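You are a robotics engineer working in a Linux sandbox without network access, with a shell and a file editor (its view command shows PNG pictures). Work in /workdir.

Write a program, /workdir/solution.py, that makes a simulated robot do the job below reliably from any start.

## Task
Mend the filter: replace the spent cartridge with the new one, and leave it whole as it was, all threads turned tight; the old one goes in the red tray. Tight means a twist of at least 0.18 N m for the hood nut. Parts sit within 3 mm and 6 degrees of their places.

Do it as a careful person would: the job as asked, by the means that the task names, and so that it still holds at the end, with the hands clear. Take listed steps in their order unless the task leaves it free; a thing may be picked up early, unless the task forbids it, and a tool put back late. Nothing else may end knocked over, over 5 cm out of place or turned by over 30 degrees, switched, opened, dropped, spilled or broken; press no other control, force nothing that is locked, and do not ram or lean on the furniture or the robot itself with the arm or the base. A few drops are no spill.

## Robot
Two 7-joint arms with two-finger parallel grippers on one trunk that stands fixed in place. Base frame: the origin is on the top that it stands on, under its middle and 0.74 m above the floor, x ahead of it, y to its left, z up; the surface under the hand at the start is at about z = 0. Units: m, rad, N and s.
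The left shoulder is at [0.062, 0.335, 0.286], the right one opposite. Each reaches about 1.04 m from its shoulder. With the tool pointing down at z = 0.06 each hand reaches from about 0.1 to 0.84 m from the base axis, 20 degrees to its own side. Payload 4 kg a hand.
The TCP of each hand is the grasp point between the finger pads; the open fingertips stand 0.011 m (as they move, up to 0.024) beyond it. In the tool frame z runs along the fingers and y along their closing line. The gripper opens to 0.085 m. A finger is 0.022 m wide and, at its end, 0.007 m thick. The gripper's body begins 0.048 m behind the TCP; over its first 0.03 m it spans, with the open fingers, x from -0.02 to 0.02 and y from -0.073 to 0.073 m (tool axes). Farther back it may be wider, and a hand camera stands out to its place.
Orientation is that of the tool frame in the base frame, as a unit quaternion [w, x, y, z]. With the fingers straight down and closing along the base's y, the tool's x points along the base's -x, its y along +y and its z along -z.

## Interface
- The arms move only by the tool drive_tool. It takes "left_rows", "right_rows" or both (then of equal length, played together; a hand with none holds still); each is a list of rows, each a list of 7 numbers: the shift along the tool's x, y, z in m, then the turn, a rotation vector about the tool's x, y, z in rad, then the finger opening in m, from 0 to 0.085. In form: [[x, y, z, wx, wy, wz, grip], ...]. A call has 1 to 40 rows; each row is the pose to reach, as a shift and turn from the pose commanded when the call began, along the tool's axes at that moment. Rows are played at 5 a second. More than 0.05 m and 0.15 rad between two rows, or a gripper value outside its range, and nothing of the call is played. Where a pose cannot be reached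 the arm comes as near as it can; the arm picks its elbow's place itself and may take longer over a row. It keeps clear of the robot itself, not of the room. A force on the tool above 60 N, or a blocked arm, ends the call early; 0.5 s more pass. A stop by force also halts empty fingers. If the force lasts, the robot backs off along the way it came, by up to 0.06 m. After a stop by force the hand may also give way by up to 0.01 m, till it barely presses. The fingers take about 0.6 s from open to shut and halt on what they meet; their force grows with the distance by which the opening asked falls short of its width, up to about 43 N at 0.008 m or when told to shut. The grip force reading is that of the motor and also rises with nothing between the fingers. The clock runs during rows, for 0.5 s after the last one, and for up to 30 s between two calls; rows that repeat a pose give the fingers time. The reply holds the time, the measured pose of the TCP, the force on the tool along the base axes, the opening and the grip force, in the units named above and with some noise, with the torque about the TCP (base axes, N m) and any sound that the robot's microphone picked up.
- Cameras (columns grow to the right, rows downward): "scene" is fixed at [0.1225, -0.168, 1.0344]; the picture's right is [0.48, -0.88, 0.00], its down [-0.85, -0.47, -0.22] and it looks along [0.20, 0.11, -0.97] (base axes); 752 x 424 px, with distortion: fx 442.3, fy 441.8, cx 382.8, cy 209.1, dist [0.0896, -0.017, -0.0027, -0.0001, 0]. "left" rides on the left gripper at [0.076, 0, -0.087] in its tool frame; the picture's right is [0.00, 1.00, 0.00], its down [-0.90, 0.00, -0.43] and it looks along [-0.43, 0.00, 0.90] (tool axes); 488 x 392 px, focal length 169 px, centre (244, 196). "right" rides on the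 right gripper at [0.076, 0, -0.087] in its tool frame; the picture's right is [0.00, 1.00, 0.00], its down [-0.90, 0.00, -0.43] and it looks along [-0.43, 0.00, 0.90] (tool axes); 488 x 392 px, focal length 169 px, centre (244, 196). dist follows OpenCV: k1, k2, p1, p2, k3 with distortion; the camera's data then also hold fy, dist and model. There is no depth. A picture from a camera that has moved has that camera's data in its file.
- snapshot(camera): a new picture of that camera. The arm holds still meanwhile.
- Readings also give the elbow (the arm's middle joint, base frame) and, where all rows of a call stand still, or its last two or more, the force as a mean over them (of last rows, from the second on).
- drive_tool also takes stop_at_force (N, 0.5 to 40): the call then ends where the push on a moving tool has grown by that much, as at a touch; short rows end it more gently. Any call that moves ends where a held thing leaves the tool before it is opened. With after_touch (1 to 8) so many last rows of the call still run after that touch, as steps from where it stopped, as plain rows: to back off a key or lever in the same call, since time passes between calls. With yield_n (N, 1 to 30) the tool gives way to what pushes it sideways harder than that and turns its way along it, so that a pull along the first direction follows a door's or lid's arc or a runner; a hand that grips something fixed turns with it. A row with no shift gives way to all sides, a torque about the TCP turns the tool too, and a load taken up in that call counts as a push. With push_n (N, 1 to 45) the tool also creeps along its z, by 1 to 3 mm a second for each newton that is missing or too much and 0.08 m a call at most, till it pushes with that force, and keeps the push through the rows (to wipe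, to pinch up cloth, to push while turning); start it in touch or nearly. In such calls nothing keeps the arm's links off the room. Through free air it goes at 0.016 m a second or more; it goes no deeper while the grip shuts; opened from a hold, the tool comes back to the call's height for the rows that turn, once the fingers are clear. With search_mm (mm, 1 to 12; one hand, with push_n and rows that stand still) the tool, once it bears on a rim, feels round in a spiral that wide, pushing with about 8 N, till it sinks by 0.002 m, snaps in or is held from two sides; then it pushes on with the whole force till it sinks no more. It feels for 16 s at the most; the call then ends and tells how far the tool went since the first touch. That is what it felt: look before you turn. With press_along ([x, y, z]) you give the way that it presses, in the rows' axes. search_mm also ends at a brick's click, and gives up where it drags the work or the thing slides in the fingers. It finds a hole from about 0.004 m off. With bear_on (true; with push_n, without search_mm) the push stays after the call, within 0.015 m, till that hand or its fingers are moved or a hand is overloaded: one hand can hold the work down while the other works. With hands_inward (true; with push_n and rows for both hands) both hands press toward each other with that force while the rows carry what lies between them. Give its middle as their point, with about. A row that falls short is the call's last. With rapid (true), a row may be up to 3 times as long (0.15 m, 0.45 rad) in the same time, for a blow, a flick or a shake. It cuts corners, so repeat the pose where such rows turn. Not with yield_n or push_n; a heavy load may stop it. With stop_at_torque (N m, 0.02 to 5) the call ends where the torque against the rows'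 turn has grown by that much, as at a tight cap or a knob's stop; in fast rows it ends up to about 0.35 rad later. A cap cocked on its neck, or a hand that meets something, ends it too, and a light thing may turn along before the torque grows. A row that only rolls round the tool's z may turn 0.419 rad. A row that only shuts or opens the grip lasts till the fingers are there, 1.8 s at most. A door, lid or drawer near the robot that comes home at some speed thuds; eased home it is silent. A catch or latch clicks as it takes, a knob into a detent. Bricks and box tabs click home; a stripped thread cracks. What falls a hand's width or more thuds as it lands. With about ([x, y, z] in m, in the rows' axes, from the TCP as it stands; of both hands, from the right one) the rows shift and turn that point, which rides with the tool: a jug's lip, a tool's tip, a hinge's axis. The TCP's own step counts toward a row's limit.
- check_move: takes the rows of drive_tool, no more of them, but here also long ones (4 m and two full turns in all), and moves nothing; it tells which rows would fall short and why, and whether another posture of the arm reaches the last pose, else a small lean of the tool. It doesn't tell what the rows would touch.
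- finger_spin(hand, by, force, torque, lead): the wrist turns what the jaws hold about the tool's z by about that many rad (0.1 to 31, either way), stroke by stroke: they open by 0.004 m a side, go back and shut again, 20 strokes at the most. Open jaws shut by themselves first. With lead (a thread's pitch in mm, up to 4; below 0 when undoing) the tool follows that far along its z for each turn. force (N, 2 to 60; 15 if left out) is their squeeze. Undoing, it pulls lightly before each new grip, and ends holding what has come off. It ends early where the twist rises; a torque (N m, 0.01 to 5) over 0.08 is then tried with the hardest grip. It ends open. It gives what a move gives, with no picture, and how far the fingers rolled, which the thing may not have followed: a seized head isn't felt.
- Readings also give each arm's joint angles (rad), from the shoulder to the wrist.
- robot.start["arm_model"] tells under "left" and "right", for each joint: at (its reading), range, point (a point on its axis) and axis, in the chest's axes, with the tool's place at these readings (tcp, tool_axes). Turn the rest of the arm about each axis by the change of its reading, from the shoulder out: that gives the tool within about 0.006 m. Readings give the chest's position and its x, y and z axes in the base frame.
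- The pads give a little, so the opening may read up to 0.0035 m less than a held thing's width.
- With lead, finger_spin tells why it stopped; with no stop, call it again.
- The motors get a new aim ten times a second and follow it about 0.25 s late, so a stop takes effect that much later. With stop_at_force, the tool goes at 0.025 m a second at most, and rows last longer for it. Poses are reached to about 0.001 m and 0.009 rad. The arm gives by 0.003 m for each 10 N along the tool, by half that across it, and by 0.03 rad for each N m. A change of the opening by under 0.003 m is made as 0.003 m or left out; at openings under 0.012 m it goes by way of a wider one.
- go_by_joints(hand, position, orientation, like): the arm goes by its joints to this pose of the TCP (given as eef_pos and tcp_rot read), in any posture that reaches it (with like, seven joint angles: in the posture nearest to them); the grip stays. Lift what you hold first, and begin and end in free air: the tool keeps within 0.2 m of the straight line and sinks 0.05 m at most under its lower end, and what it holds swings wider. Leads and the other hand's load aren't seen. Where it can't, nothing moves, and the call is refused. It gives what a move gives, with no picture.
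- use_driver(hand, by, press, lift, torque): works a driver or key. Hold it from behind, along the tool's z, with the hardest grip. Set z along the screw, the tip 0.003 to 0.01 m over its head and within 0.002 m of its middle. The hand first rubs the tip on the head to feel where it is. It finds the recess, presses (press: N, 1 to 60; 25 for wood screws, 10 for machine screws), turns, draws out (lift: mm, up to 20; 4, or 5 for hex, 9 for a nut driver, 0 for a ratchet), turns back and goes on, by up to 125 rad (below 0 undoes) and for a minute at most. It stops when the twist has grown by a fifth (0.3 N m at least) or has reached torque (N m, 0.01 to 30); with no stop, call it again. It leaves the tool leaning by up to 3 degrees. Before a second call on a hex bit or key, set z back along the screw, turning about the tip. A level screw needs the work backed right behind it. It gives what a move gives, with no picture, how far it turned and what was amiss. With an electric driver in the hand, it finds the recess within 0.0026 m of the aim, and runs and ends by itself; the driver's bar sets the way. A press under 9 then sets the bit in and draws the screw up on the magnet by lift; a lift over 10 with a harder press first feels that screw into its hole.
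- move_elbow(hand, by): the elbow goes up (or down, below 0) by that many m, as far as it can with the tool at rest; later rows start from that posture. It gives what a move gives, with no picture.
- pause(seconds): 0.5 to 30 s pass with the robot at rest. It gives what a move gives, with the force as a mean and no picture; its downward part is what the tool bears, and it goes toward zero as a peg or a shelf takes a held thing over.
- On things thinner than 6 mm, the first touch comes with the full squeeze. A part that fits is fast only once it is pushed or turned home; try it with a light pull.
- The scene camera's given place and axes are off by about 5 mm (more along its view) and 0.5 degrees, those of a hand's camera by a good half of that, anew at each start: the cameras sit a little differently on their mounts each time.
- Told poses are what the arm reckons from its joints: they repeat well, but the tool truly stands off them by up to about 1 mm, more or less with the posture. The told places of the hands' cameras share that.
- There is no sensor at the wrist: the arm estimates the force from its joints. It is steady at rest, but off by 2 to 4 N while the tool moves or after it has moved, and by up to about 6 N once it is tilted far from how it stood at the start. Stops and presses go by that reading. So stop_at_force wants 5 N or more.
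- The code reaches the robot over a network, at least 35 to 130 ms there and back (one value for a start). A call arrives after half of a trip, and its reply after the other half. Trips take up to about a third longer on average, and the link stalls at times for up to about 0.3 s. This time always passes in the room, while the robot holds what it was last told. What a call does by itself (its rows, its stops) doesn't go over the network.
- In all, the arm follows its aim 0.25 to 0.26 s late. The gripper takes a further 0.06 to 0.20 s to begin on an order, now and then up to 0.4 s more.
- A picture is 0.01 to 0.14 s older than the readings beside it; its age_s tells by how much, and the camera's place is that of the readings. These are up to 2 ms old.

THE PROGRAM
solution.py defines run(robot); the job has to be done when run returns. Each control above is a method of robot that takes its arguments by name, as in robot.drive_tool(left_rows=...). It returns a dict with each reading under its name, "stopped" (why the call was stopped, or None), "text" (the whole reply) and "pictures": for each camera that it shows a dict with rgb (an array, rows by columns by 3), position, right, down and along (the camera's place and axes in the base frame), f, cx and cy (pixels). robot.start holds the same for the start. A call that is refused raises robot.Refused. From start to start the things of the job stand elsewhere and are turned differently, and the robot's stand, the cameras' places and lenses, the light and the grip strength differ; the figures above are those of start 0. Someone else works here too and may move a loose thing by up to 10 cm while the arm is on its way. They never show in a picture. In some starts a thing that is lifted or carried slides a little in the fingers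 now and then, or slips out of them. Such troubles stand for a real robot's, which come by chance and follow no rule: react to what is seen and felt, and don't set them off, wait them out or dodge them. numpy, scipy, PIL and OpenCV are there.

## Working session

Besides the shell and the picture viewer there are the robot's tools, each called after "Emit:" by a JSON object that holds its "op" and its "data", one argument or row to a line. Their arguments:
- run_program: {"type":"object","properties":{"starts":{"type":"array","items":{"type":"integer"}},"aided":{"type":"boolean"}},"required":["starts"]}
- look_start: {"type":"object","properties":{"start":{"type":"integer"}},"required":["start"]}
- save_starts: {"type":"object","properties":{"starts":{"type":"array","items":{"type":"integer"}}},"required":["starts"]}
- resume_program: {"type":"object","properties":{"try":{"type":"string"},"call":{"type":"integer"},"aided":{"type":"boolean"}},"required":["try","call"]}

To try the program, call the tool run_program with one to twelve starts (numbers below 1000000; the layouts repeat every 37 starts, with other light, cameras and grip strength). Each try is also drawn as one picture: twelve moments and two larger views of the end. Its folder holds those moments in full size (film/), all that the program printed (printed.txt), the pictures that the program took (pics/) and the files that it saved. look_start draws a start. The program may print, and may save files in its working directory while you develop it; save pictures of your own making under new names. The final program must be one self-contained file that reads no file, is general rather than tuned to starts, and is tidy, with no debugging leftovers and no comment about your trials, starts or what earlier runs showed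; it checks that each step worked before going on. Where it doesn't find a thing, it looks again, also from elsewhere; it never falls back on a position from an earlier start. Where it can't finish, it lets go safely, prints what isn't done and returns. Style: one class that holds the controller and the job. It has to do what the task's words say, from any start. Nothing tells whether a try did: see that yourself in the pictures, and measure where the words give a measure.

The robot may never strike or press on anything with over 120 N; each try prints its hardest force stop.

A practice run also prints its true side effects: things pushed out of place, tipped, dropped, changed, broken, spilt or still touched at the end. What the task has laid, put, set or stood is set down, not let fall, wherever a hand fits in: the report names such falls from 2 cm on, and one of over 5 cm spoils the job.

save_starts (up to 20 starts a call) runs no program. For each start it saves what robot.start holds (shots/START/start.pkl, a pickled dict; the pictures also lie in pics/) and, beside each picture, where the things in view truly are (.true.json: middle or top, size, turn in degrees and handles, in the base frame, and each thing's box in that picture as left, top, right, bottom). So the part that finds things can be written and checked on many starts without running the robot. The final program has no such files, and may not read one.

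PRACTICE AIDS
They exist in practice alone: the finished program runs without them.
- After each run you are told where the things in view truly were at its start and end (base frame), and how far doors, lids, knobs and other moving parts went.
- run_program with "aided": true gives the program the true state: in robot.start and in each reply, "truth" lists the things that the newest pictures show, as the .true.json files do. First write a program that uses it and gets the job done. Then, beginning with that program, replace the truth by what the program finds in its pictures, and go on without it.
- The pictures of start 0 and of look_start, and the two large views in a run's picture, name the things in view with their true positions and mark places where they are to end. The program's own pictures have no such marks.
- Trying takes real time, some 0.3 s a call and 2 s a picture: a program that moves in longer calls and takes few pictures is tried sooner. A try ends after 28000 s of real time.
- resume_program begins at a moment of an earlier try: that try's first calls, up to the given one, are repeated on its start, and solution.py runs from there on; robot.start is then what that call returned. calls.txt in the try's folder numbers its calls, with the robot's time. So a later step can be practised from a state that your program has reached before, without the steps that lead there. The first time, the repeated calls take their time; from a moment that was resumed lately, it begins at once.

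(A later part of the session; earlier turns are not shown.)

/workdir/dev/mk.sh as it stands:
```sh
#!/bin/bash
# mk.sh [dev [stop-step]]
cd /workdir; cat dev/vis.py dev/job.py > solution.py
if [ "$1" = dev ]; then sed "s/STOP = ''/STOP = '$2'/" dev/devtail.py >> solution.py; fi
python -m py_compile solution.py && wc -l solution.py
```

```bash
cd /workdir && grep "TROUBLE\|RESULT\|other arm" runs/035_*/log.txt | cut -c1-220 | head -60; ls dev; wc -l dev/vis.py dev/job.py
```

```text
runs/035_start37/log.txt:56 135.0 TROUBLE the tub has been moved ['toss_nut', 'pick', 'unscrew', 'regrip', 'gauge', 'gauge'] @306/24
runs/035_start37/log.txt:343 690.4 RESULT crowd [ 0.172 -0.245  0.17 ] [ 0.14  -0.615  0.359] @1064/122
runs/035_start39/log.txt:285 594.5 RESULT crowd [ 0.169 -0.246  0.17 ] [ 0.281 -0.523  0.36 ] @921/96
runs/035_start41/log.txt:362 747.5 RESULT crowd [0.17  0.245 0.17 ] [0.136 0.614 0.36 ] @1147/121
runs/035_start44/log.txt:348 695.8    . l 24 [-0.6482, -0.1889, 0.0053, 0.0132, -0.0001, 2.1768, 0.054]  -> [0.289, -0.0084, 0.1704] w 0.0619 g 34.8 F [1.8, -0.3, -0.3] T 0.12 j7 -1.007 left hand out of reach, approached
runs/035_start44/log.txt:349 696.6    . l 10 [-0.1325, 0.227, 0.0012, 0.0038, -0.0016, 0.8466, 0.054]  -> [0.2893, -0.0082, 0.1706] w 0.0619 g 34.3 F [1.7, -0.2, -0.1] T 0.12 j7 -1.009 left hand out of reach, approached 
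runs/035_start44/log.txt:350 697.3    . l 10 [-0.1337, 0.2266, 0.0014, 0.0038, -0.0016, 0.8506, 0.054]  -> [0.2893, -0.0081, 0.1705] w 0.0619 g 35.6 F [1.8, -0.2, -0.2] T 0.12 j7 -1.009 left hand out of reach, approached
runs/035_start44/log.txt:351 698.1    . l 10 [-0.1337, 0.2267, 0.0013, 0.0038, -0.0016, 0.8506, 0.054]  -> [0.2893, -0.0081, 0.1705] w 0.0619 g 35.6 F [1.7, -0.3, -0.3] T 0.11 j7 -1.009 left hand out of reach, approached
runs/035_start44/log.txt:351 698.1 TROUBLE the arm doesn't get to where it should ['crowd', 'travel', 'move'] @1135/125
runs/035_start44/log.txt:354 701.8    . l 10 [-0.1337, 0.2267, 0.0014, 0.0038, -0.0016, 0.8506, 0.054]  -> [0.2395, -0.1104, 0.1707] w 0.0619 g 35.0 F [1.1, -1.9, 0.0] T 0.12 j7 -0.908 left hand out of reach, approached 
runs/035_start44/log.txt:355 702.5    . l 6 [-0.0248, 0.1474, 0.0009, 0.0019, -0.0008, 0.4815, 0.054]  -> [0.2393, -0.1102, 0.1707] w 0.0619 g 34.9 F [1.5, -2.2, -0.7] T 0.11 j7 -0.908 left hand out of reach, approached 
runs/035_start44/log.txt:356 703.3    . l 6 [-0.0248, 0.1475, 0.001, 0.0026, 0.0011, 0.4834, 0.054]  -> [0.2393, -0.1102, 0.1705] w 0.0619 g 35.5 F [1.8, -2.4, -1.0] T 0.11 j7 -0.908 left hand out of reach, approached as
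runs/035_start44/log.txt:357 704.1    . l 6 [-0.0251, 0.1474, 0.0008, 0.0026, 0.0011, 0.4857, 0.054]  -> [0.2393, -0.1102, 0.1706] w 0.0619 g 35.5 F [1.6, -2.4, -0.7] T 0.11 j7 -0.908 left hand out of reach, approached a
runs/035_start44/log.txt:357 704.1 TROUBLE the arm doesn't get to where it should ['crowd', 'travel', 'move'] @1143/125
runs/035_start44/log.txt:359 705.8    . l 6 [-0.0251, 0.1474, 0.0009, 0.0026, 0.0011, 0.4857, 0.054]  -> [0.2393, -0.1102, 0.1706] w 0.0619 g 35.7 F [1.6, -2.3, -0.9] T 0.12 j7 -0.908 left hand out of reach, approached a
runs/035_start44/log.txt:360 706.5    . l 6 [-0.0251, 0.1474, 0.0009, 0.0026, 0.0011, 0.4857, 0.054]  -> [0.2393, -0.1102, 0.1706] w 0.0619 g 35.0 F [1.6, -2.2, -0.7] T 0.12 j7 -0.908 left hand out of reach, approached a
runs/035_start44/log.txt:361 707.3    . l 6 [-0.0251, 0.1474, 0.0009, 0.0026, 0.0011, 0.4857, 0.054]  -> [0.2393, -0.1102, 0.1706] w 0.0619 g 34.6 F [1.6, -2.2, -0.9] T 0.12 j7 -0.908 left hand out of reach, approached a
runs/035_start44/log.txt:362 708.0    . l 6 [-0.0251, 0.1474, 0.0009, 0.0026, 0.0011, 0.4857, 0.054]  -> [0.2393, -0.1102, 0.1706] w 0.0619 g 35.6 F [1.5, -2.3, -0.8] T 0.12 j7 -0.908 left hand out of reach, approached a
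runs/035_start44/log.txt:362 708.0 TROUBLE the arm doesn't get to where it should ['crowd', 'travel', 'move'] @1148/125
runs/035_start44/log.txt:364 709.8    . l 6 [-0.0251, 0.1474, 0.0009, 0.0026, 0.0011, 0.4857, 0.054]  -> [0.2393, -0.1102, 0.1706] w 0.0619 g 35.5 F [1.5, -2.4, -0.9] T 0.11 j7 -0.908 left hand out of reach, approached a
runs/035_start44/log.txt:365 710.5    . l 6 [-0.0251, 0.1474, 0.0009, 0.0026, 0.0011, 0.4857, 0.054]  -> [0.2393, -0.1102, 0.1706] w 0.0619 g 35.4 F [1.6, -2.4, -0.7] T 0.12 j7 -0.908 left hand out of reach, approached a
runs/035_start44/log.txt:366 711.3    . l 6 [-0.0251, 0.1474, 0.0009, 0.0026, 0.0011, 0.4857, 0.054]  -> [0.2393, -0.1102, 0.1706] w 0.0619 g 35.1 F [1.5, -2.2, -0.8] T 0.12 j7 -0.908 left hand out of reach, approached a
runs/035_start44/log.txt:367 712.0    . l 6 [-0.0251, 0.1474, 0.0009, 0.0026, 0.0011, 0.4857, 0.054]  -> [0.2393, -0.1102, 0.1706] w 0.0619 g 35.1 F [1.4, -2.2, -0.9] T 0.11 j7 -0.908 left hand out of reach, approached a
runs/035_start44/log.txt:367 712.0 TROUBLE the arm doesn't get to where it should ['crowd', 'travel', 'move'] @1154/125
runs/035_start44/log.txt:369 713.8    . l 6 [-0.0251, 0.1474, 0.0009, 0.0026, 0.0011, 0.4857, 0.054]  -> [0.2393, -0.1102, 0.1706] w 0.0619 g 35.1 F [1.5, -2.2, -0.8] T 0.12 j7 -0.908 left hand out of reach, approached a
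runs/035_start44/log.txt:370 714.5    . l 6 [-0.0251, 0.1474, 0.0009, 0.0026, 0.0011, 0.4857, 0.054]  -> [0.2393, -0.1102, 0.1706] w 0.0619 g 35.2 F [1.4, -2.3, -0.9] T 0.12 j7 -0.908 left hand out of reach, approached a
runs/035_start44/log.txt:371 715.3    . l 6 [-0.0251, 0.1474, 0.0009, 0.0026, 0.0011, 0.4857, 0.054]  -> [0.2393, -0.1102, 0.1706] w 0.0619 g 35.2 F [1.4, -2.3, -0.7] T 0.12 j7 -0.908 left hand out of reach, approached a
runs/035_start44/log.txt:372 716.0    . l 6 [-0.0251, 0.1474, 0.0009, 0.0026, 0.0011, 0.4857, 0.054]  -> [0.2393, -0.1102, 0.1706] w 0.0619 g 34.9 F [1.4, -2.4, -0.8] T 0.12 j7 -0.908 left hand out of reach, approached a
runs/035_start44/log.txt:372 716.0 TROUBLE the arm doesn't get to where it should ['crowd', 'travel', 'move'] @1159/125
runs/035_start44/log.txt:374 717.8    . l 6 [-0.0251, 0.1474, 0.0009, 0.0026, 0.0011, 0.4857, 0.054]  -> [0.2393, -0.1102, 0.1706] w 0.0619 g 35.0 F [1.5, -2.3, -0.7] T 0.13 j7 -0.908 left hand out of reach, approached a
runs/035_start44/log.txt:375 718.5    . l 6 [-0.0251, 0.1474, 0.0009, 0.0026, 0.0011, 0.4857, 0.054]  -> [0.2393, -0.1102, 0.1706] w 0.0619 g 36.0 F [1.4, -2.2, -1.0] T 0.13 j7 -0.908 left hand out of reach, approached a
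runs/035_start44/log.txt:376 719.3    . l 6 [-0.0251, 0.1474, 0.0009, 0.0026, 0.0011, 0.4857, 0.054]  -> [0.2393, -0.1102, 0.1706] w 0.0619 g 35.1 F [1.5, -2.1, -0.7] T 0.12 j7 -0.908 left hand out of reach, approached a
runs/035_start44/log.txt:377 720.0    . l 6 [-0.0251, 0.1474, 0.0009, 0.0026, 0.0011, 0.4857, 0.054]  -> [0.2393, -0.1102, 0.1706] w 0.0619 g 35.3 F [1.4, -2.2, -0.8] T 0.12 j7 -0.908 left hand out of reach, approached a
runs/035_start44/log.txt:377 720.0 TROUBLE the arm doesn't get to where it should ['crowd', 'travel', 'move'] @1165/125
runs/035_start44/log.txt:379 721.8    . l 6 [-0.0251, 0.1474, 0.0009, 0.0026, 0.0011, 0.4857, 0.054]  -> [0.2393, -0.1102, 0.1706] w 0.0619 g 35.3 F [1.4, -2.3, -0.9] T 0.12 j7 -0.908 left hand out of reach, approached a
runs/035_start44/log.txt:380 722.5    . l 6 [-0.0251, 0.1474, 0.0009, 0.0026, 0.0011, 0.4857, 0.054]  -> [0.2393, -0.1102, 0.1706] w 0.0619 g 34.9 F [1.5, -2.1, -0.8] T 0.12 j7 -0.908 left hand out of reach, approached a
runs/035_start44/log.txt:381 723.3    . l 6 [-0.0251, 0.1474, 0.0009, 0.0026, 0.0011, 0.4857, 0.054]  -> [0.2393, -0.1102, 0.1706] w 0.0619 g 35.0 F [1.5, -2.3, -0.9] T 0.12 j7 -0.908 left hand out of reach, approached a
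runs/035_start44/log.txt:382 724.0    . l 6 [-0.0251, 0.1474, 0.0009, 0.0026, 0.0011, 0.4857, 0.054]  -> [0.2393, -0.1102, 0.1706] w 0.0619 g 34.6 F [1.5, -2.2, -0.8] T 0.13 j7 -0.908 left hand out of reach, approached a
runs/035_start44/log.txt:382 724.0 TROUBLE the arm doesn't get to where it should ['crowd', 'travel', 'move'] @1171/125
runs/035_start44/log.txt:384 725.8    . l 6 [-0.0251, 0.1474, 0.0009, 0.0026, 0.0011, 0.4857, 0.054]  -> [0.2393, -0.1102, 0.1706] w 0.0619 g 35.4 F [1.5, -2.3, -0.7] T 0.13 j7 -0.908 left hand out of reach, approached a
runs/035_start44/log.txt:385 726.5    . l 6 [-0.0251, 0.1474, 0.0009, 0.0026, 0.0011, 0.4857, 0.054]  -> [0.2393, -0.1102, 0.1706] w 0.0619 g 35.5 F [1.3, -2.2, -0.8] T 0.13 j7 -0.908 left hand out of reach, approached a
runs/035_start44/log.txt:386 727.3    . l 6 [-0.0251, 0.1474, 0.0009, 0.0026, 0.0011, 0.4857, 0.054]  -> [0.2393, -0.1102, 0.1706] w 0.0619 g 35.4 F [1.4, -2.2, -0.8] T 0.13 j7 -0.908 left hand out of reach, approached a
runs/035_start44/log.txt:387 728.0    . l 6 [-0.0251, 0.1474, 0.0009, 0.0026, 0.0011, 0.4857, 0.054]  -> [0.2393, -0.1102, 0.1706] w 0.0619 g 35.3 F [1.4, -2.2, -0.8] T 0.13 j7 -0.908 left hand out of reach, approached a
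runs/035_start44/log.txt:387 728.0 TROUBLE the arm doesn't get to where it should ['crowd', 'travel', 'move'] @1178/125
runs/035_start45/log.txt:98 236.0 TROUBLE the nut isn't seen where it should be ['fetch', 'pick', 'grasp', 'reach_for', 'gauge', 'gauge'] @493/50
runs/035_start45/log.txt:373 763.5 RESULT crowd [ 0.166 -0.244  0.17 ] [ 0.278 -0.52   0.36 ] @1167/133
runs/035_start46/log.txt:333 701.3    . l 30 [-0.6735, 0.5398, 0.0157, 0.0145, 0.0187, 1.2218, 0.054]  -> [0.2893, -0.0051, 0.1704] w 0.0619 g 35.8 F [0.5, 0.7, 0.4] T -0.01 j7 -0.391 left hand out of reach, approached a
runs/035_start46/log.txt:334 702.1    . l 10 [-0.0126, 0.2644, 0.0023, 0.0079, 0.0033, 0.3753, 0.054]  -> [0.2895, -0.0047, 0.1707] w 0.0619 g 35.7 F [0.5, 0.7, 0.4] T -0.01 j7 -0.389 left hand out of reach, approached a
runs/035_start46/log.txt:335 703.0    . l 10 [-0.0126, 0.2648, 0.0026, 0.0079, 0.0033, 0.3753, 0.054]  -> [0.2895, -0.0047, 0.1706] w 0.0619 g 36.2 F [0.5, 0.6, 0.4] T 0.0 j7 -0.389 left hand out of reach, approached as 
runs/035_start46/log.txt:336 703.8    . l 10 [-0.0126, 0.2648, 0.0025, 0.0079, 0.0033, 0.3753, 0.054]  -> [0.2895, -0.0047, 0.1706] w 0.0619 g 35.4 F [0.5, 0.7, 0.4] T 0.0 j7 -0.389 left hand out of reach, approached as 
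runs/035_start46/log.txt:336 703.8 TROUBLE the arm doesn't get to where it should ['crowd', 'travel', 'move'] @1110/117
runs/035_start46/log.txt:339 710.7 RESULT crowd [ 0.174 -0.243  0.169] [ 0.085 -0.044  0.36 ] @1121/117
runs/035_start46/log.txt:340 712.0 TROUBLE the hood slipped out of the fingers ['stand_up', 'park', 'set_down', 'set_down', 'travel', 'move', 'drive'] @1122/117
runs/035_start46/log.txt:350 735.6    . r 8 [-0.1151, -0.2246, 0.0, 0.0007, 0.0005, 0.9013, 0.085]  -> [0.0874, -0.046, 0.3601] w 0.0851 g 0.0 F [-1.3, 1.2, -1.0] T 0.04 j7 2.271 right hand out of reach, approached as fa
runs/035_start46/log.txt:351 736.5    . r 8 [-0.1159, -0.2203, 0.0001, 0.0024, 0.0017, 0.8919, 0.085]  -> [0.0873, -0.0459, 0.3602] w 0.0851 g 0.2 F [-1.3, 1.2, -1.0] T 0.07 j7 2.271 right hand out of reach, approached a
runs/035_start46/log.txt:352 737.3    . r 8 [-0.1159, -0.2205, 0.0002, 0.0024, 0.0017, 0.8919, 0.085]  -> [0.0873, -0.0459, 0.3602] w 0.0851 g 0.1 F [-1.3, 1.2, -0.9] T 0.06 j7 2.271 right hand out of reach, approached a
runs/035_start46/log.txt:353 738.2    . r 8 [-0.1159, -0.2205, 0.0002, 0.0024, 0.0017, 0.8919, 0.085]  -> [0.0873, -0.0459, 0.3602] w 0.0851 g 0.2 F [-1.3, 1.2, -0.9] T 0.04 j7 2.271 right hand out of reach, approached a
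runs/035_start46/log.txt:353 738.2 TROUBLE the arm doesn't get to where it should ['stand_up', 'pick', 'choose_arm', 'stow', 'travel', 'move'] @1157/124
runs/035_start46/log.txt:354 739.0    . r 8 [-0.1159, -0.2205, 0.0002, 0.0024, 0.0017, 0.8907, 0.085]  -> [0.0873, -0.0459, 0.3602] w 0.0851 g 0.1 F [-1.3, 1.2, -1.0] T 0.05 j7 2.271 right hand out of reach, approached a
runs/035_start46/log.txt:355 739.8    . r 8 [-0.1159, -0.2205, 0.0002, 0.0024, 0.0017, 0.8907, 0.085]  -> [0.0873, -0.0459, 0.3602] w 0.0851 g 0.0 F [-1.4, 1.3, -1.0] T 0.05 j7 2.271 right hand out of reach, approached a
D.json
D2.json
a.png
b.png
base.py
bench.py
c.png
devtail.py
dims.py
e1.py
e2.py
e3.py
e4.py
e5.py
e6.py
e7.py
e8.py
e9.py
ed.py
ev.sh
exp_cock.py
exp_drop.py
exp_slip.py
exp_tilt.py
hit.py
ja.py
job.py
job_v1.py
job_v2.py
job_v3.py
job_v4.py
job_v5.py
job_v6.py
job_v7.py
job_v8.py
lg.sh
m0.png
m1.png
m2.png
mk.sh
mo.py
mont.py
mount.npy
mp.py
mv.py
nc.pkl
nc2.pkl
o0.txt
o1.txt
ov.py
plan.py
pm.py
pp.sh
rp.py
sf.pkl
solution_032.py
summ.py
t1.py
t10.py
t11.py
t12.py
t13.py
t14.py
t15.py
t16.py
t2.py
t20.py
t21.py
t22.py
t23.py
t24.py
t25.py
t26.py
t27.py
t28.py
t3.py
t30.py
t31.py
t32.py
t33.py
t34.py
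t4.py
t40.py
t41.pkl
t41.py
t42.py
t43.py
t44.py
t45.py
t46.py
t47.py
t48.py
t5.py
t6.py
t7.py
t8.py
t9.py
tr.py
turns.py
tv.pkl
tv2.pkl
undef.py
v0.py
v1.py
vis.py
vis_v1.py
vis_v2.py
vis_v3.py
vis_v4.py
vis_v5.py
  555 dev/vis.py
  987 dev/job.py
 1542 total
```

```bash
cd /workdir && dev/mk.sh && python dev/undef.py; wc -l solution.py; sed -n 1,400p solution.py
```

```text
1542 solution.py
undefined set()
undefined attr set()
unused {'run'} {'__init__'}
long []
1542 solution.py
"""Replaces the spent cartridge of the fume filter and screws the hood back on."""
from types import SimpleNamespace as Record

import cv2
import numpy as np
from scipy.spatial import KDTree
from scipy.spatial.transform import Rotation

MM = 1e-3
TURN = 2 * np.pi


# ---------------------------------------------------------------- poses (4 x 4 matrices)

def spin(vector):
    return Rotation.from_rotvec(vector).as_matrix()


def frame(position=(0, 0, 0), axes=None):
    pose = np.eye(4)
    pose[:3, 3] = position
    if axes is not None:
        pose[:3, :3] = axes
    return pose


def upright(x=0.0, y=0.0, z=0.0, yaw=0.0):
    return frame((x, y, z), spin((0, 0, yaw)))


def turned(pose, yaw):
    """The pose turned about the vertical through its own origin."""
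    return frame(pose[:3, 3], spin((0, 0, yaw)) @ pose[:3, :3])


def blend(poses, weights=None):
    poses = np.array(poses)
    return frame(np.average(poses[:, :3, 3], 0, weights), Rotation.from_matrix(poses[:, :3, :3]).mean(weights).as_matrix())


def apply(pose, points):
    return np.asarray(points) @ pose[:3, :3].T + pose[:3, 3]


def slant(pose):
    """How far a pose's z axis leans from the vertical, be it up or down."""
    return np.arccos(min(abs(pose[2, 2]), 1))


def heading(pose):
    return np.arctan2(pose[1, 0], pose[0, 0])


def wrap(angle, period=TURN):
    return (angle + period / 2) % period - period / 2


def gap(a, b):
    """The level distance between two poses."""
    return np.linalg.norm(a[:2, 3] - b[:2, 3])


def ramp(x, zero, one):
    return np.clip((x - zero) / (one - zero), 0, 1)


# ---------------------------------------------------------------- shapes of the parts (mm)

TABLE, HAND, VAGUE, BLUE, ORANGE, RED, TAN, GREEN, DARK, GREY, PALE, BLACK, LETTERS, BRIGHT, PANEL, ROUGH = range(16)
# Each colour as log red/green, log blue/green and log brightness, against the table's grey.
TINT = np.array([(0, 0, 0), (0, 0, -1), (0, 0, 0), (-0.22, 0.23, -0.5), (0.57, -0.5, -0.5), (0.87, 0, -0.5),
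                 (0.15, -0.28, -0.2), (-0.18, -0.16, -0.5), (0, 0.04, -0.9), (0, 0.04, -0.9), (0, 0, 0.1),
                 (0, 0.04, -1.7)])
# Hue and its tolerance in degrees, and the least saturation.
HUES = {BLUE: (134, 25, 0.18), ORANGE: (-41, 17, 0.42), RED: (0, 8, 0.45), TAN: (-62, 13, 0.2), GREEN: (-138, 25, 0.15)}


def box(colour, x0, x1, y0, y1, z0, z1):
    (x0, x1), (y0, y1) = sorted((x0, x1)), sorted((y0, y1))
    return colour, np.array([[x0, y0], [x1, y0], [x1, y1], [x0, y1]], float), z0, z1


def drum(colour, radius, z0, z1, x=0.0, sides=20):
    angles = np.arange(sides) * TURN / sides
    return colour, np.c_[x + radius * np.cos(angles), radius * np.sin(angles)], z0, z1


def shape(solids, spacing=2.5):
    """Turns coloured prisms into bounding planes, for casting rays, and into points along their edges."""
    planes, first, corners, points, tangents = [], [], [], [], []
    for _, polygon, z0, z1 in solids:
        first.append(len(planes))
        planes += [(0, 0, 1, z1), (0, 0, -1, -z0)]
        for a, b in zip(polygon, np.roll(polygon, -1, 0)):
            normal = np.array([b[1] - a[1], a[0] - b[0]]) / np.linalg.norm(b - a)
            planes.append((*normal, 0, normal @ a))
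            corners += [(*a, z0), (*a, z1)]
            for p, q in np.array([((*a, z0), (*b, z0)), ((*a, z1), (*b, z1)), ((*a, z0), (*a, z1))]):
                length = np.linalg.norm(q - p)
                count = int(length / spacing + 0.5)
                points += [p + (k + 0.5) / count * (q - p) for k in range(count)]
                tangents += [(q - p) / length] * count
    planes = np.array(planes, float)
    return Record(normals=planes[:, :3], offsets=planes[:, 3] * MM, first=np.array(first),
                  owner=np.searchsorted(first, np.arange(len(planes)), "right") - 1,
                  colours=np.array([solid[0] for solid in solids]), corners=np.array(corners) * MM,
                  points=np.array(points).reshape(-1, 3) * MM, tangents=np.array(tangents).reshape(-1, 3))


def both(solids):
    return solids(1) + solids(-1)


CELLS = [box(DARK, x - 4.65, x + 4.65, y - 4.65, y + 4.65, 56, 56.05)
         for x in np.arange(-1.5, 2) * 11.25 for y in np.arange(-1.5, 2) * 11.25]
KEY = box(VAGUE, -3, 3, 25, 29, 0, 34)
SHAPES = {
    "tub": shape([box(BLUE, -70.4, 70.4, -40.4, 40.8, 0, 8.3), box(BLUE, -31, 31, -30.6, -26, 8.3, 46),
                  box(BLUE, -31, 31, 31, 34.8, 8.3, 46)]
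                 + both(lambda k: [box(BLUE, 26 * k, 31 * k, -26, 31, 8.3, 46), box(BLUE, 5 * k, 26 * k, 26, 31, 8.3, 46),
                                   box(BLUE, 31 * k, 66.6 * k, -8.5, 8.5, 8.3, 46), drum(VAGUE, 3.4, 46, 66, 58 * k, 8)])),
    "hood": shape([box(ORANGE, -30.8, 30.8, -30.8, 30.8, 0, 21.8), box(ORANGE, -23.9, 23.9, -23.8, 23.8, 21.8, 40),
                   box(VAGUE, -21.5, 21.5, -21.5, 21.5, 40, 40.05)]
                  + both(lambda k: [box(ORANGE, 30.8 * k, 66.9 * k, -8.9, 8.9, 0, 6), drum(VAGUE, 4, 6, 6.05, 58 * k, 8)])),
    "nut": shape([drum(GREY, 12.55, 28.9, 41), drum(GREY, 7.75, 0, 28.9), drum(BLACK, 3.4, 41, 41.05, sides=12)]),
    "new cartridge": shape([box(PALE, -25.1, 25.1, -25.1, 25.1, 0, 56), box(GREEN, -21, 21, -25.15, -25.1, 40.2, 53.8),
                            box(DARK, -22, 22, -22, 22, -0.05, 0), KEY] + CELLS),
    "spent cartridge": shape([box(TAN, -25.1, 25.1, -25.1, 25.1, 0, 56), box(VAGUE, -22, 22, -22, 22, -0.05, 0), KEY]),
    "tray": shape([box(RED, -60, 60, -50, 50, 0, 4)]
                  + both(lambda k: [box(RED, 61 * k, 65 * k, -46, 46, 0, 25), box(RED, -56, 56, 51 * k, 55 * k, 0, 25)])),
    "leaflet": shape([box(PALE, -210, 210, 0, 297, -3, 0), box(BLUE, -190, -85, 148, 195, 0, 0.1),
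                      box(BLUE, -52, 52, 25, 62, 0, 0.1), box(ORANGE, -25, 30, 62, 98, 0, 0.1),
                      box(BLUE, 73, 195, 25, 93, 0, 0.1), box(ORANGE, 107, 161, 32, 86, 0, 0.2),
                      box(ORANGE, 115, 160, 185, 212, 0, 0.1)], spacing=12),
}
GRID = shape([box(PALE, -25.1, 25.1, -25.1, 25.1, 55.9, 56)] + CELLS)
LEANING = frame(axes=spin((np.radians(60), 0, 0)))
# How each part is searched for: its telling colours, points of the first of them, the size of that patch and the step,
# the turn that repeats the part, and the least likeness and share of its outline that count as a find.
LOOKS = {
    "tub": Record(colours=(BLUE,), anchors=[(0, 0, 20)], size=50, step=8, period=np.pi, sure=(0.6, 0.35)),
    "hood": Record(colours=(ORANGE,), anchors=[(0, 0, 25)], size=30, step=6, period=np.pi, sure=(0.6, 0.35)),
    "nut": Record(colours=(GREY,), anchors=[(0, 0, 30)], size=12, step=4, period=TURN, sure=(0.45, 0.6)),
    "new cartridge": Record(colours=(DARK,), anchors=[(0, 0, 56)], size=16, step=2, period=np.pi / 2, sure=(0.48, 0.4)),
    "spent cartridge": Record(colours=(TAN,), anchors=[(0, 0, 40)], size=25, step=6, period=np.pi / 2, sure=(0.6, 0.35)),
    "tray": Record(colours=(RED,), anchors=[(0, 0, 12)], size=45, step=8, period=np.pi, sure=(0.8, 0)),
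    "leaflet": Record(colours=(ORANGE, PALE), anchors=[(134, 59, 0), (3, 80, 0)], size=22, step=8, period=TURN, sure=(0.42, 0.3)),
}
# The colour that tells a fallen part, and the size of that patch.
FALLEN = {"hood": (ORANGE, 30), "nut": (GREY, 14), "new cartridge": (BRIGHT, 26), "spent cartridge": (TAN, 26)}
# Marks that tell a part's sides apart: their colour, the way they face, and their spans in x, y and z.
TUB_LABEL = (LETTERS, (0, -1, 0), (-22, 22), (-30.6, -30.6), (24, 41))
ENDS = [(PANEL, (0, 0, -1), (-15, 15), (-15, 15), (0, 0)), (ROUGH, (0, 0, 1), (-15, 15), (-15, 15), (56, 56))]


def part(kind, pose=None, **more):
    return Record(kind=kind, shape=SHAPES[kind], pose=pose, **{"mounted": False, "fallen": False, "oriented": False, **more})


def lowest(thing, pose):
    return apply(pose, thing.shape.corners)[:, 2].min()


def besides(things, group):
    return [thing for thing in things if all(thing is not member for member in group)]


def place(group, pose):
    """Moves a group of parts as one, so that the first of them is at a pose."""
    motion = pose @ np.linalg.inv(group[0].pose)
    for thing in group:
        thing.pose = motion @ thing.pose


def fingertip(width):
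    """How far the fingertips stand beyond the TCP at an opening."""
    return 0.0243 - 0.0572 * (0.996 - np.sqrt(1 - (width / 0.1143 - 0.087) ** 2))


def gripper(tool, width):
    """The gripper and its camera, a little oversize."""
    w, tip = width / 2 / MM, fingertip(width) / MM
    body = [box(HAND, -21, 21, -60, 60, -80, -54), drum(HAND, 44, -250, -72, sides=8), box(HAND, 45, 100, -25, 25, -130, -66)]
    solids = body + both(lambda k: [
        box(HAND, -12, 12, k * w, k * (w + 14), tip - 40, tip + 1),
        box(HAND, -15, 15, k * (w + 3), k * (w + 33), -60, tip - 38),
        box(HAND, -20, 20, k * max(w - 3, 4), k * (w + 17), -60, tip - 42),
        box(HAND, -20, 20, k * w * 0.75, k * (w + 38), -70, tip - 56)])
    return Record(shape=shape(solids, spacing=1e3), pose=tool)


def clearance(thing, points):
    """About how far the nearest of some points is from a thing; below 0 where one is inside."""
    body = thing.shape
    beyond = apply(np.linalg.inv(thing.pose), points) @ body.normals.T - body.offsets
    return np.maximum.reduceat(beyond, body.first, 1).min()


# ---------------------------------------------------------------- pictures

def make_view(picture, mount=np.eye(4), screens=()):
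    """A picture without distortion, with its colours measured against the table; screens are what rides on the hand."""
    rgb = picture["rgb"]
    focal = np.array([picture["f"], picture.get("fy") or picture["f"]], float)
    centre = np.array([picture["cx"], picture["cy"]]) - 0.5
    if picture.get("dist") is not None:
        matrix = np.array([[focal[0], 0, centre[0]], [0, focal[1], centre[1]], [0, 0, 1]])
        rgb = cv2.undistort(rgb, matrix, np.array(picture["dist"], float))
    rgb = rgb.astype(np.float32)
    axes = Rotation.from_matrix(np.array([picture["right"], picture["down"], picture["along"]]).T).as_matrix()
    told = frame(picture["position"], axes)
    log = np.log(cv2.GaussianBlur(rgb, (0, 0), 0.6) + 8)
    tint = np.dstack([log[..., 0] - log[..., 1], log[..., 2] - log[..., 1], log.mean(2)])
    grey = (np.abs(tint[..., :2]) < 0.3).all(2) & (tint[..., 2] > 4.3) & (tint[..., 2] < 5.25)
    tint -= np.median(tint[grey] if grey.any() else tint.reshape(-1, 3), 0)
    return Record(rgb=rgb, tint=tint, focal=focal, centre=centre, told=told, pose=told @ mount, screens=list(screens))


def project(view, points):
    seen = (points - view.pose[:3, 3]) @ view.pose[:3, :3]
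    return seen[..., :2] / np.maximum(seen[..., 2:], 1e-3) * view.focal + view.centre


def rays(view, pixels):
    return np.c_[(pixels - view.centre) / view.focal, np.ones(len(pixels))] @ view.pose[:3, :3].T


def sample(image, pixels):
    pixels = np.ascontiguousarray(pixels, np.float32)
    if pixels.ndim == 2:
        return cv2.remap(image, pixels[None], None, cv2.INTER_LINEAR)[0]
    return cv2.remap(image, pixels, None, cv2.INTER_LINEAR)


def lattice(*spans):
    return np.stack(np.meshgrid(*spans), -1)


def cast(view, things, pixels):
    """Depth, colour and normal of the first surface behind each pixel, be it a thing's or the table's."""
    eye, ways = view.pose[:3, 3], rays(view, pixels)
    depth = np.minimum(eye[2] / np.maximum(-ways[:, 2], 1e-6), 10.0)
    colour, normal = np.full(len(ways), TABLE), np.tile([0.0, 0, 1], (len(ways), 1))
    for thing in things:
        body = thing.shape
        normals = body.normals @ thing.pose[:3, :3].T
        slope = ways @ normals.T
        slope[np.abs(slope) < 1e-9] = 1e-9
        reach = (body.offsets - normals @ (eye - thing.pose[:3, 3])) / slope
        entry = np.where(slope < 0, reach, -1.0)
        near = np.maximum.reduceat(entry, body.first, 1)
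        far = np.minimum.reduceat(np.where(slope > 0, reach, 1e9), body.first, 1)
        near[(near >= far) | (near < 0)] = 1e9
        hit = np.flatnonzero(near.min(1) < depth)
        solid = near[hit].argmin(1)
        face = np.where(body.owner == solid[:, None], entry[hit], -2).argmax(1)
        depth[hit], colour[hit], normal[hit] = near[hit, solid], body.colours[solid], normals[face]
    return Record(depth=depth, colour=colour, normal=normal, point=eye + ways * depth[:, None])


def likeness(view, colour):
    """How much each pixel looks like a colour, from 0 to 1."""
    red, blue, light = np.moveaxis(view.tint, 2, 0)
    saturation = np.hypot(red, blue)
    if colour == DARK:
        return ramp(saturation, 0.35, 0.2) * ramp(light, 0.5, -1.3)
    if colour == GREY:
        return ramp(saturation, 0.35, 0.2) * ramp(cv2.morphologyEx(light, cv2.MORPH_BLACKHAT, np.ones((45, 45))), 0.1, 0.45)
    if colour == BRIGHT:
        plain = ((saturation < 0.14) & (light > -0.6) & (light < 0.3)).astype(np.float32)
        light = light - cv2.blur(light * plain, (91, 91)) / (cv2.blur(plain, (91, 91)) + 1e-3)
        stark = np.maximum(ramp(light, 0.15, 0.35), ramp(light, -0.5, -0.8)) * ramp(saturation, 0.25, 0.15)
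        return cv2.morphologyEx(np.maximum(stark, likeness(view, GREEN)), cv2.MORPH_CLOSE, np.ones((3, 3)))
    if colour in (PANEL, ROUGH):
        rough = ramp(cv2.morphologyEx(light, cv2.MORPH_GRADIENT, np.ones((3, 3))), 0.12, 0.3)
        return ramp(saturation, 0.3, 0.2) * (rough / 2 if colour == ROUGH else (1 - rough) * ramp(light, -0.35, -0.7))
    if colour == LETTERS:
        return ramp(cv2.morphologyEx(light + (2 * blue - red) / 3, cv2.MORPH_TOPHAT, np.ones((5, 5))), 0.1, 0.3)
    if colour == PALE:
        return ramp(saturation, 0.2, 0.1) * ramp(light, -0.6, 0.4)
    hue, tolerance, least = HUES[colour]
    off = np.abs(wrap(np.degrees(np.arctan2(blue, red)) - hue, 360))
    return ramp(off, 1.6 * tolerance, tolerance) * ramp(saturation, 0.55 * least, least)


def open_pixels(view, screens):
    """1 where none of the screens is in the picture, else 0."""
    height, width = view.rgb.shape[:2]
    pixels = lattice(np.arange(1.5, width, 4), np.arange(1.5, height, 4))
    free = cast(view, screens, pixels.reshape(-1, 2)).colour.reshape(pixels.shape[:2]) == TABLE
    free = cv2.resize(free.astype(np.float32), (width, height), interpolation=cv2.INTER_NEAREST)
    return free * (view.rgb.max(2) > 0)


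# ---------------------------------------------------------------- finding a part by its colours

def colour_maps(view, colours, screens):
    layers = [open_pixels(view, screens)] + [cv2.GaussianBlur(likeness(view, c), (0, 0), 0.7) for c in colours]
    return Record(view=view, colours=colours, image=np.dstack(layers).astype(np.float32))


def agreement(maps, group, shifts):
    """How well the colours of a group of parts agree with a picture's, for each of some shifts of the group."""
    corners = project(maps.view, np.vstack([apply(t.pose, t.shape.corners) for t in group]))
    low, high = corners.min(0), corners.max(0)
    bare = group[0].shape is GRID
    margin = 0 if bare else 0.15 * (high - low).max()
    hit = cast(maps.view, group, lattice(*np.linspace(low - margin, high + margin, 26).T).reshape(-1, 2))
    if BRIGHT in maps.colours:
        hit.colour = np.where(hit.colour == TABLE, TABLE, np.where(hit.normal[:, 2] > 0.6, BRIGHT, VAGUE))
    used = (hit.colour != VAGUE) & ~(bare & (hit.colour == TABLE))
    if used.sum() < 20:
        return np.zeros(len(shifts))
    seen = sample(maps.image, project(maps.view, hit.point[used] + shifts[:, None]))
    weight = seen[..., 0]
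    total = weight.sum(1, keepdims=True) + 1e-6
    scores = 0
    for k, colour in enumerate(maps.colours):
        wanted = (hit.colour[used] == colour) | ((colour == GREY) & (hit.colour[used] == BLACK))
        a, b = (x - (weight * x).sum(1, keepdims=True) / total for x in (wanted[None], seen[..., k + 1]))
        spread = ((weight * a * a).sum(1) + 1e-6) * ((weight * b * b).sum(1) + 0.004 * total[:, 0])
        scores = scores + (weight * a * b).sum(1) / np.sqrt(spread) * ramp(weight @ wanted / max(wanted.sum(), 1), 0.1, 0.6)
    return scores / len(maps.colours)


def blobs(all_maps, looks, height, centre, radius, count):
    """The places at a height and near a centre where a patch of the first colour stands out."""
    cell = max(0.0015, 0.5 * looks.step * MM)
    span = np.arange(-radius, radius, cell)
    places = np.dstack([lattice(centre[0] + span, centre[1] + span), np.full((len(span),) * 2, height)])
    seen = np.array([sample(maps.image, project(maps.view, places)) for maps in all_maps])
    plan = seen[..., 1]
    if all_maps[0].colours[0] == DARK:
        plan = np.array([cv2.morphologyEx(-layer, cv2.MORPH_TOPHAT, np.ones((5, 5))) for layer in plan])
    plan = (plan * seen[..., 0]).sum(0) / np.maximum(seen[..., 0].sum(0), (len(all_maps) + 1) / 2)
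    sigma = 0.7 * looks.size * MM / cell
    peak = cv2.GaussianBlur(plan, (0, 0), sigma) - cv2.GaussianBlur(plan, (0, 0), 2 * sigma)
    tops = np.argwhere((peak == cv2.dilate(peak, np.ones((int(2 * sigma) | 1,) * 2))) & (peak > 0.008))
    return [places[i, j] for i, j in sorted(tops, key=lambda ij: -peak[tuple(ij)])[:count]]


def search(view, group, screens, centre=None, radius=0.0):
    """The likeliest poses on the table for the first of a group of parts, each with its likeness.

    It is sought within the radius of the centre, or else right around where it is thought to be."""
    lead = group[0]
    looks = LOOKS[lead.kind]
    colours = list(dict.fromkeys(c for t in group if t is lead or t.kind == "tub" for c in LOOKS[t.kind].colours))
    maps = colour_maps(view, colours, screens)
    rides = [(GRID if t.kind == "new cartridge" and t is lead else t.shape, np.linalg.inv(lead.pose) @ t.pose) for t in group]
    span = np.arange(-4, 5) if looks.step > 3 else np.arange(-8, 9)
    steps = lattice(span, span, [0]).reshape(-1, 3) * looks.step * MM

    def best(poses, shifts):
        groups = [[Record(shape=body, pose=pose @ ride) for body, ride in rides] for pose in poses]
        scores = np.array([agreement(maps, things, shifts) for things in groups])
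        i, j = np.unravel_index(scores.argmax(), scores.shape)
        return scores[i, j], frame(shifts[j]) @ poses[i]

    def polish(pose, scale):
        return best([turned(pose, yaw * scale) for yaw in yaws(0.25, 0.12)], steps * scale)

    def yaws(most, step):
        return [0] if lead.kind == "nut" else np.arange(-int(most / step), int(most / step) + 1) * step

    starts = [polish(lead.pose, 1.0)[1]] if centre is None else []
    for anchor in np.array(looks.anchors) * MM if centre is not None else ():
        poses = [turned(lead.pose, yaw) for yaw in yaws(looks.period / 2 + 0.08, 0.16)]
        for blob in blobs([maps], looks, apply(lead.pose, anchor)[2], centre, radius, 6):
            starts.append(best([frame(blob - apply(pose, anchor)) @ pose for pose in poses], steps)[1])
    found = sorted((polish(polish(pose, 0.5)[1], 0.2) for pose in starts), key=lambda r: -r[0])[:3]
    return found + ([best([lead.pose], np.zeros((1, 3)))] if centre is None else [])


def search_fallen(views, thing, screens, centre, radius):
    """The likeliest poses, in any attitude and at any height, for a part that has fallen near a centre."""
    colour, size = FALLEN[thing.kind]
    all_maps = [colour_maps(view, [colour], view.screens + screens) for view in views]
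    middle = frame((0, 0, thing.shape.corners[:, 2].max() / 2))
    steps = lattice(*[np.arange(-2, 3)] * 3).reshape(-1, 3) * size * MM / 4
    chance = np.random.default_rng(0)

    def best(pose, scale):
        """Shifts a pose of the part's middle to where it agrees best."""
        foot = pose @ np.linalg.inv(middle)
        shifts = steps * scale + (0, 0, max(-lowest(thing, foot), 0))
        shifts = shifts[shifts[:, 2] >= -lowest(thing, foot) - MM]
        scores = np.mean([agreement(maps, [Record(shape=thing.shape, pose=frame(shifts[0]) @ foot)], shifts - shifts[0])
                          for maps in all_maps], 0)
        return scores.max(), frame(shifts[scores.argmax()]) @ pose

    def climb(found, count, scale):
        for _ in range(count):
            found = max(found, best(found[1] @ frame(axes=spin(chance.normal(0, 0.3 * scale, 3))), scale), key=lambda r: r[0])
        return found

    attitudes = [spin((0, 0, yaw)) @ spin((tip, 0, 0)) for tip in (0, np.pi / 2, np.pi) for yaw in np.arange(0, TURN, 0.4)]
    attitudes += list(Rotation.random(40, random_state=0).as_matrix())
    places = [blob for height in (0.02, 0.06) for blob in blobs(all_maps, Record(size=size, step=4), height, centre, radius, 2)]
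    found = [best(frame(blob, axes), 1.0) for blob in places for axes in attitudes]
```

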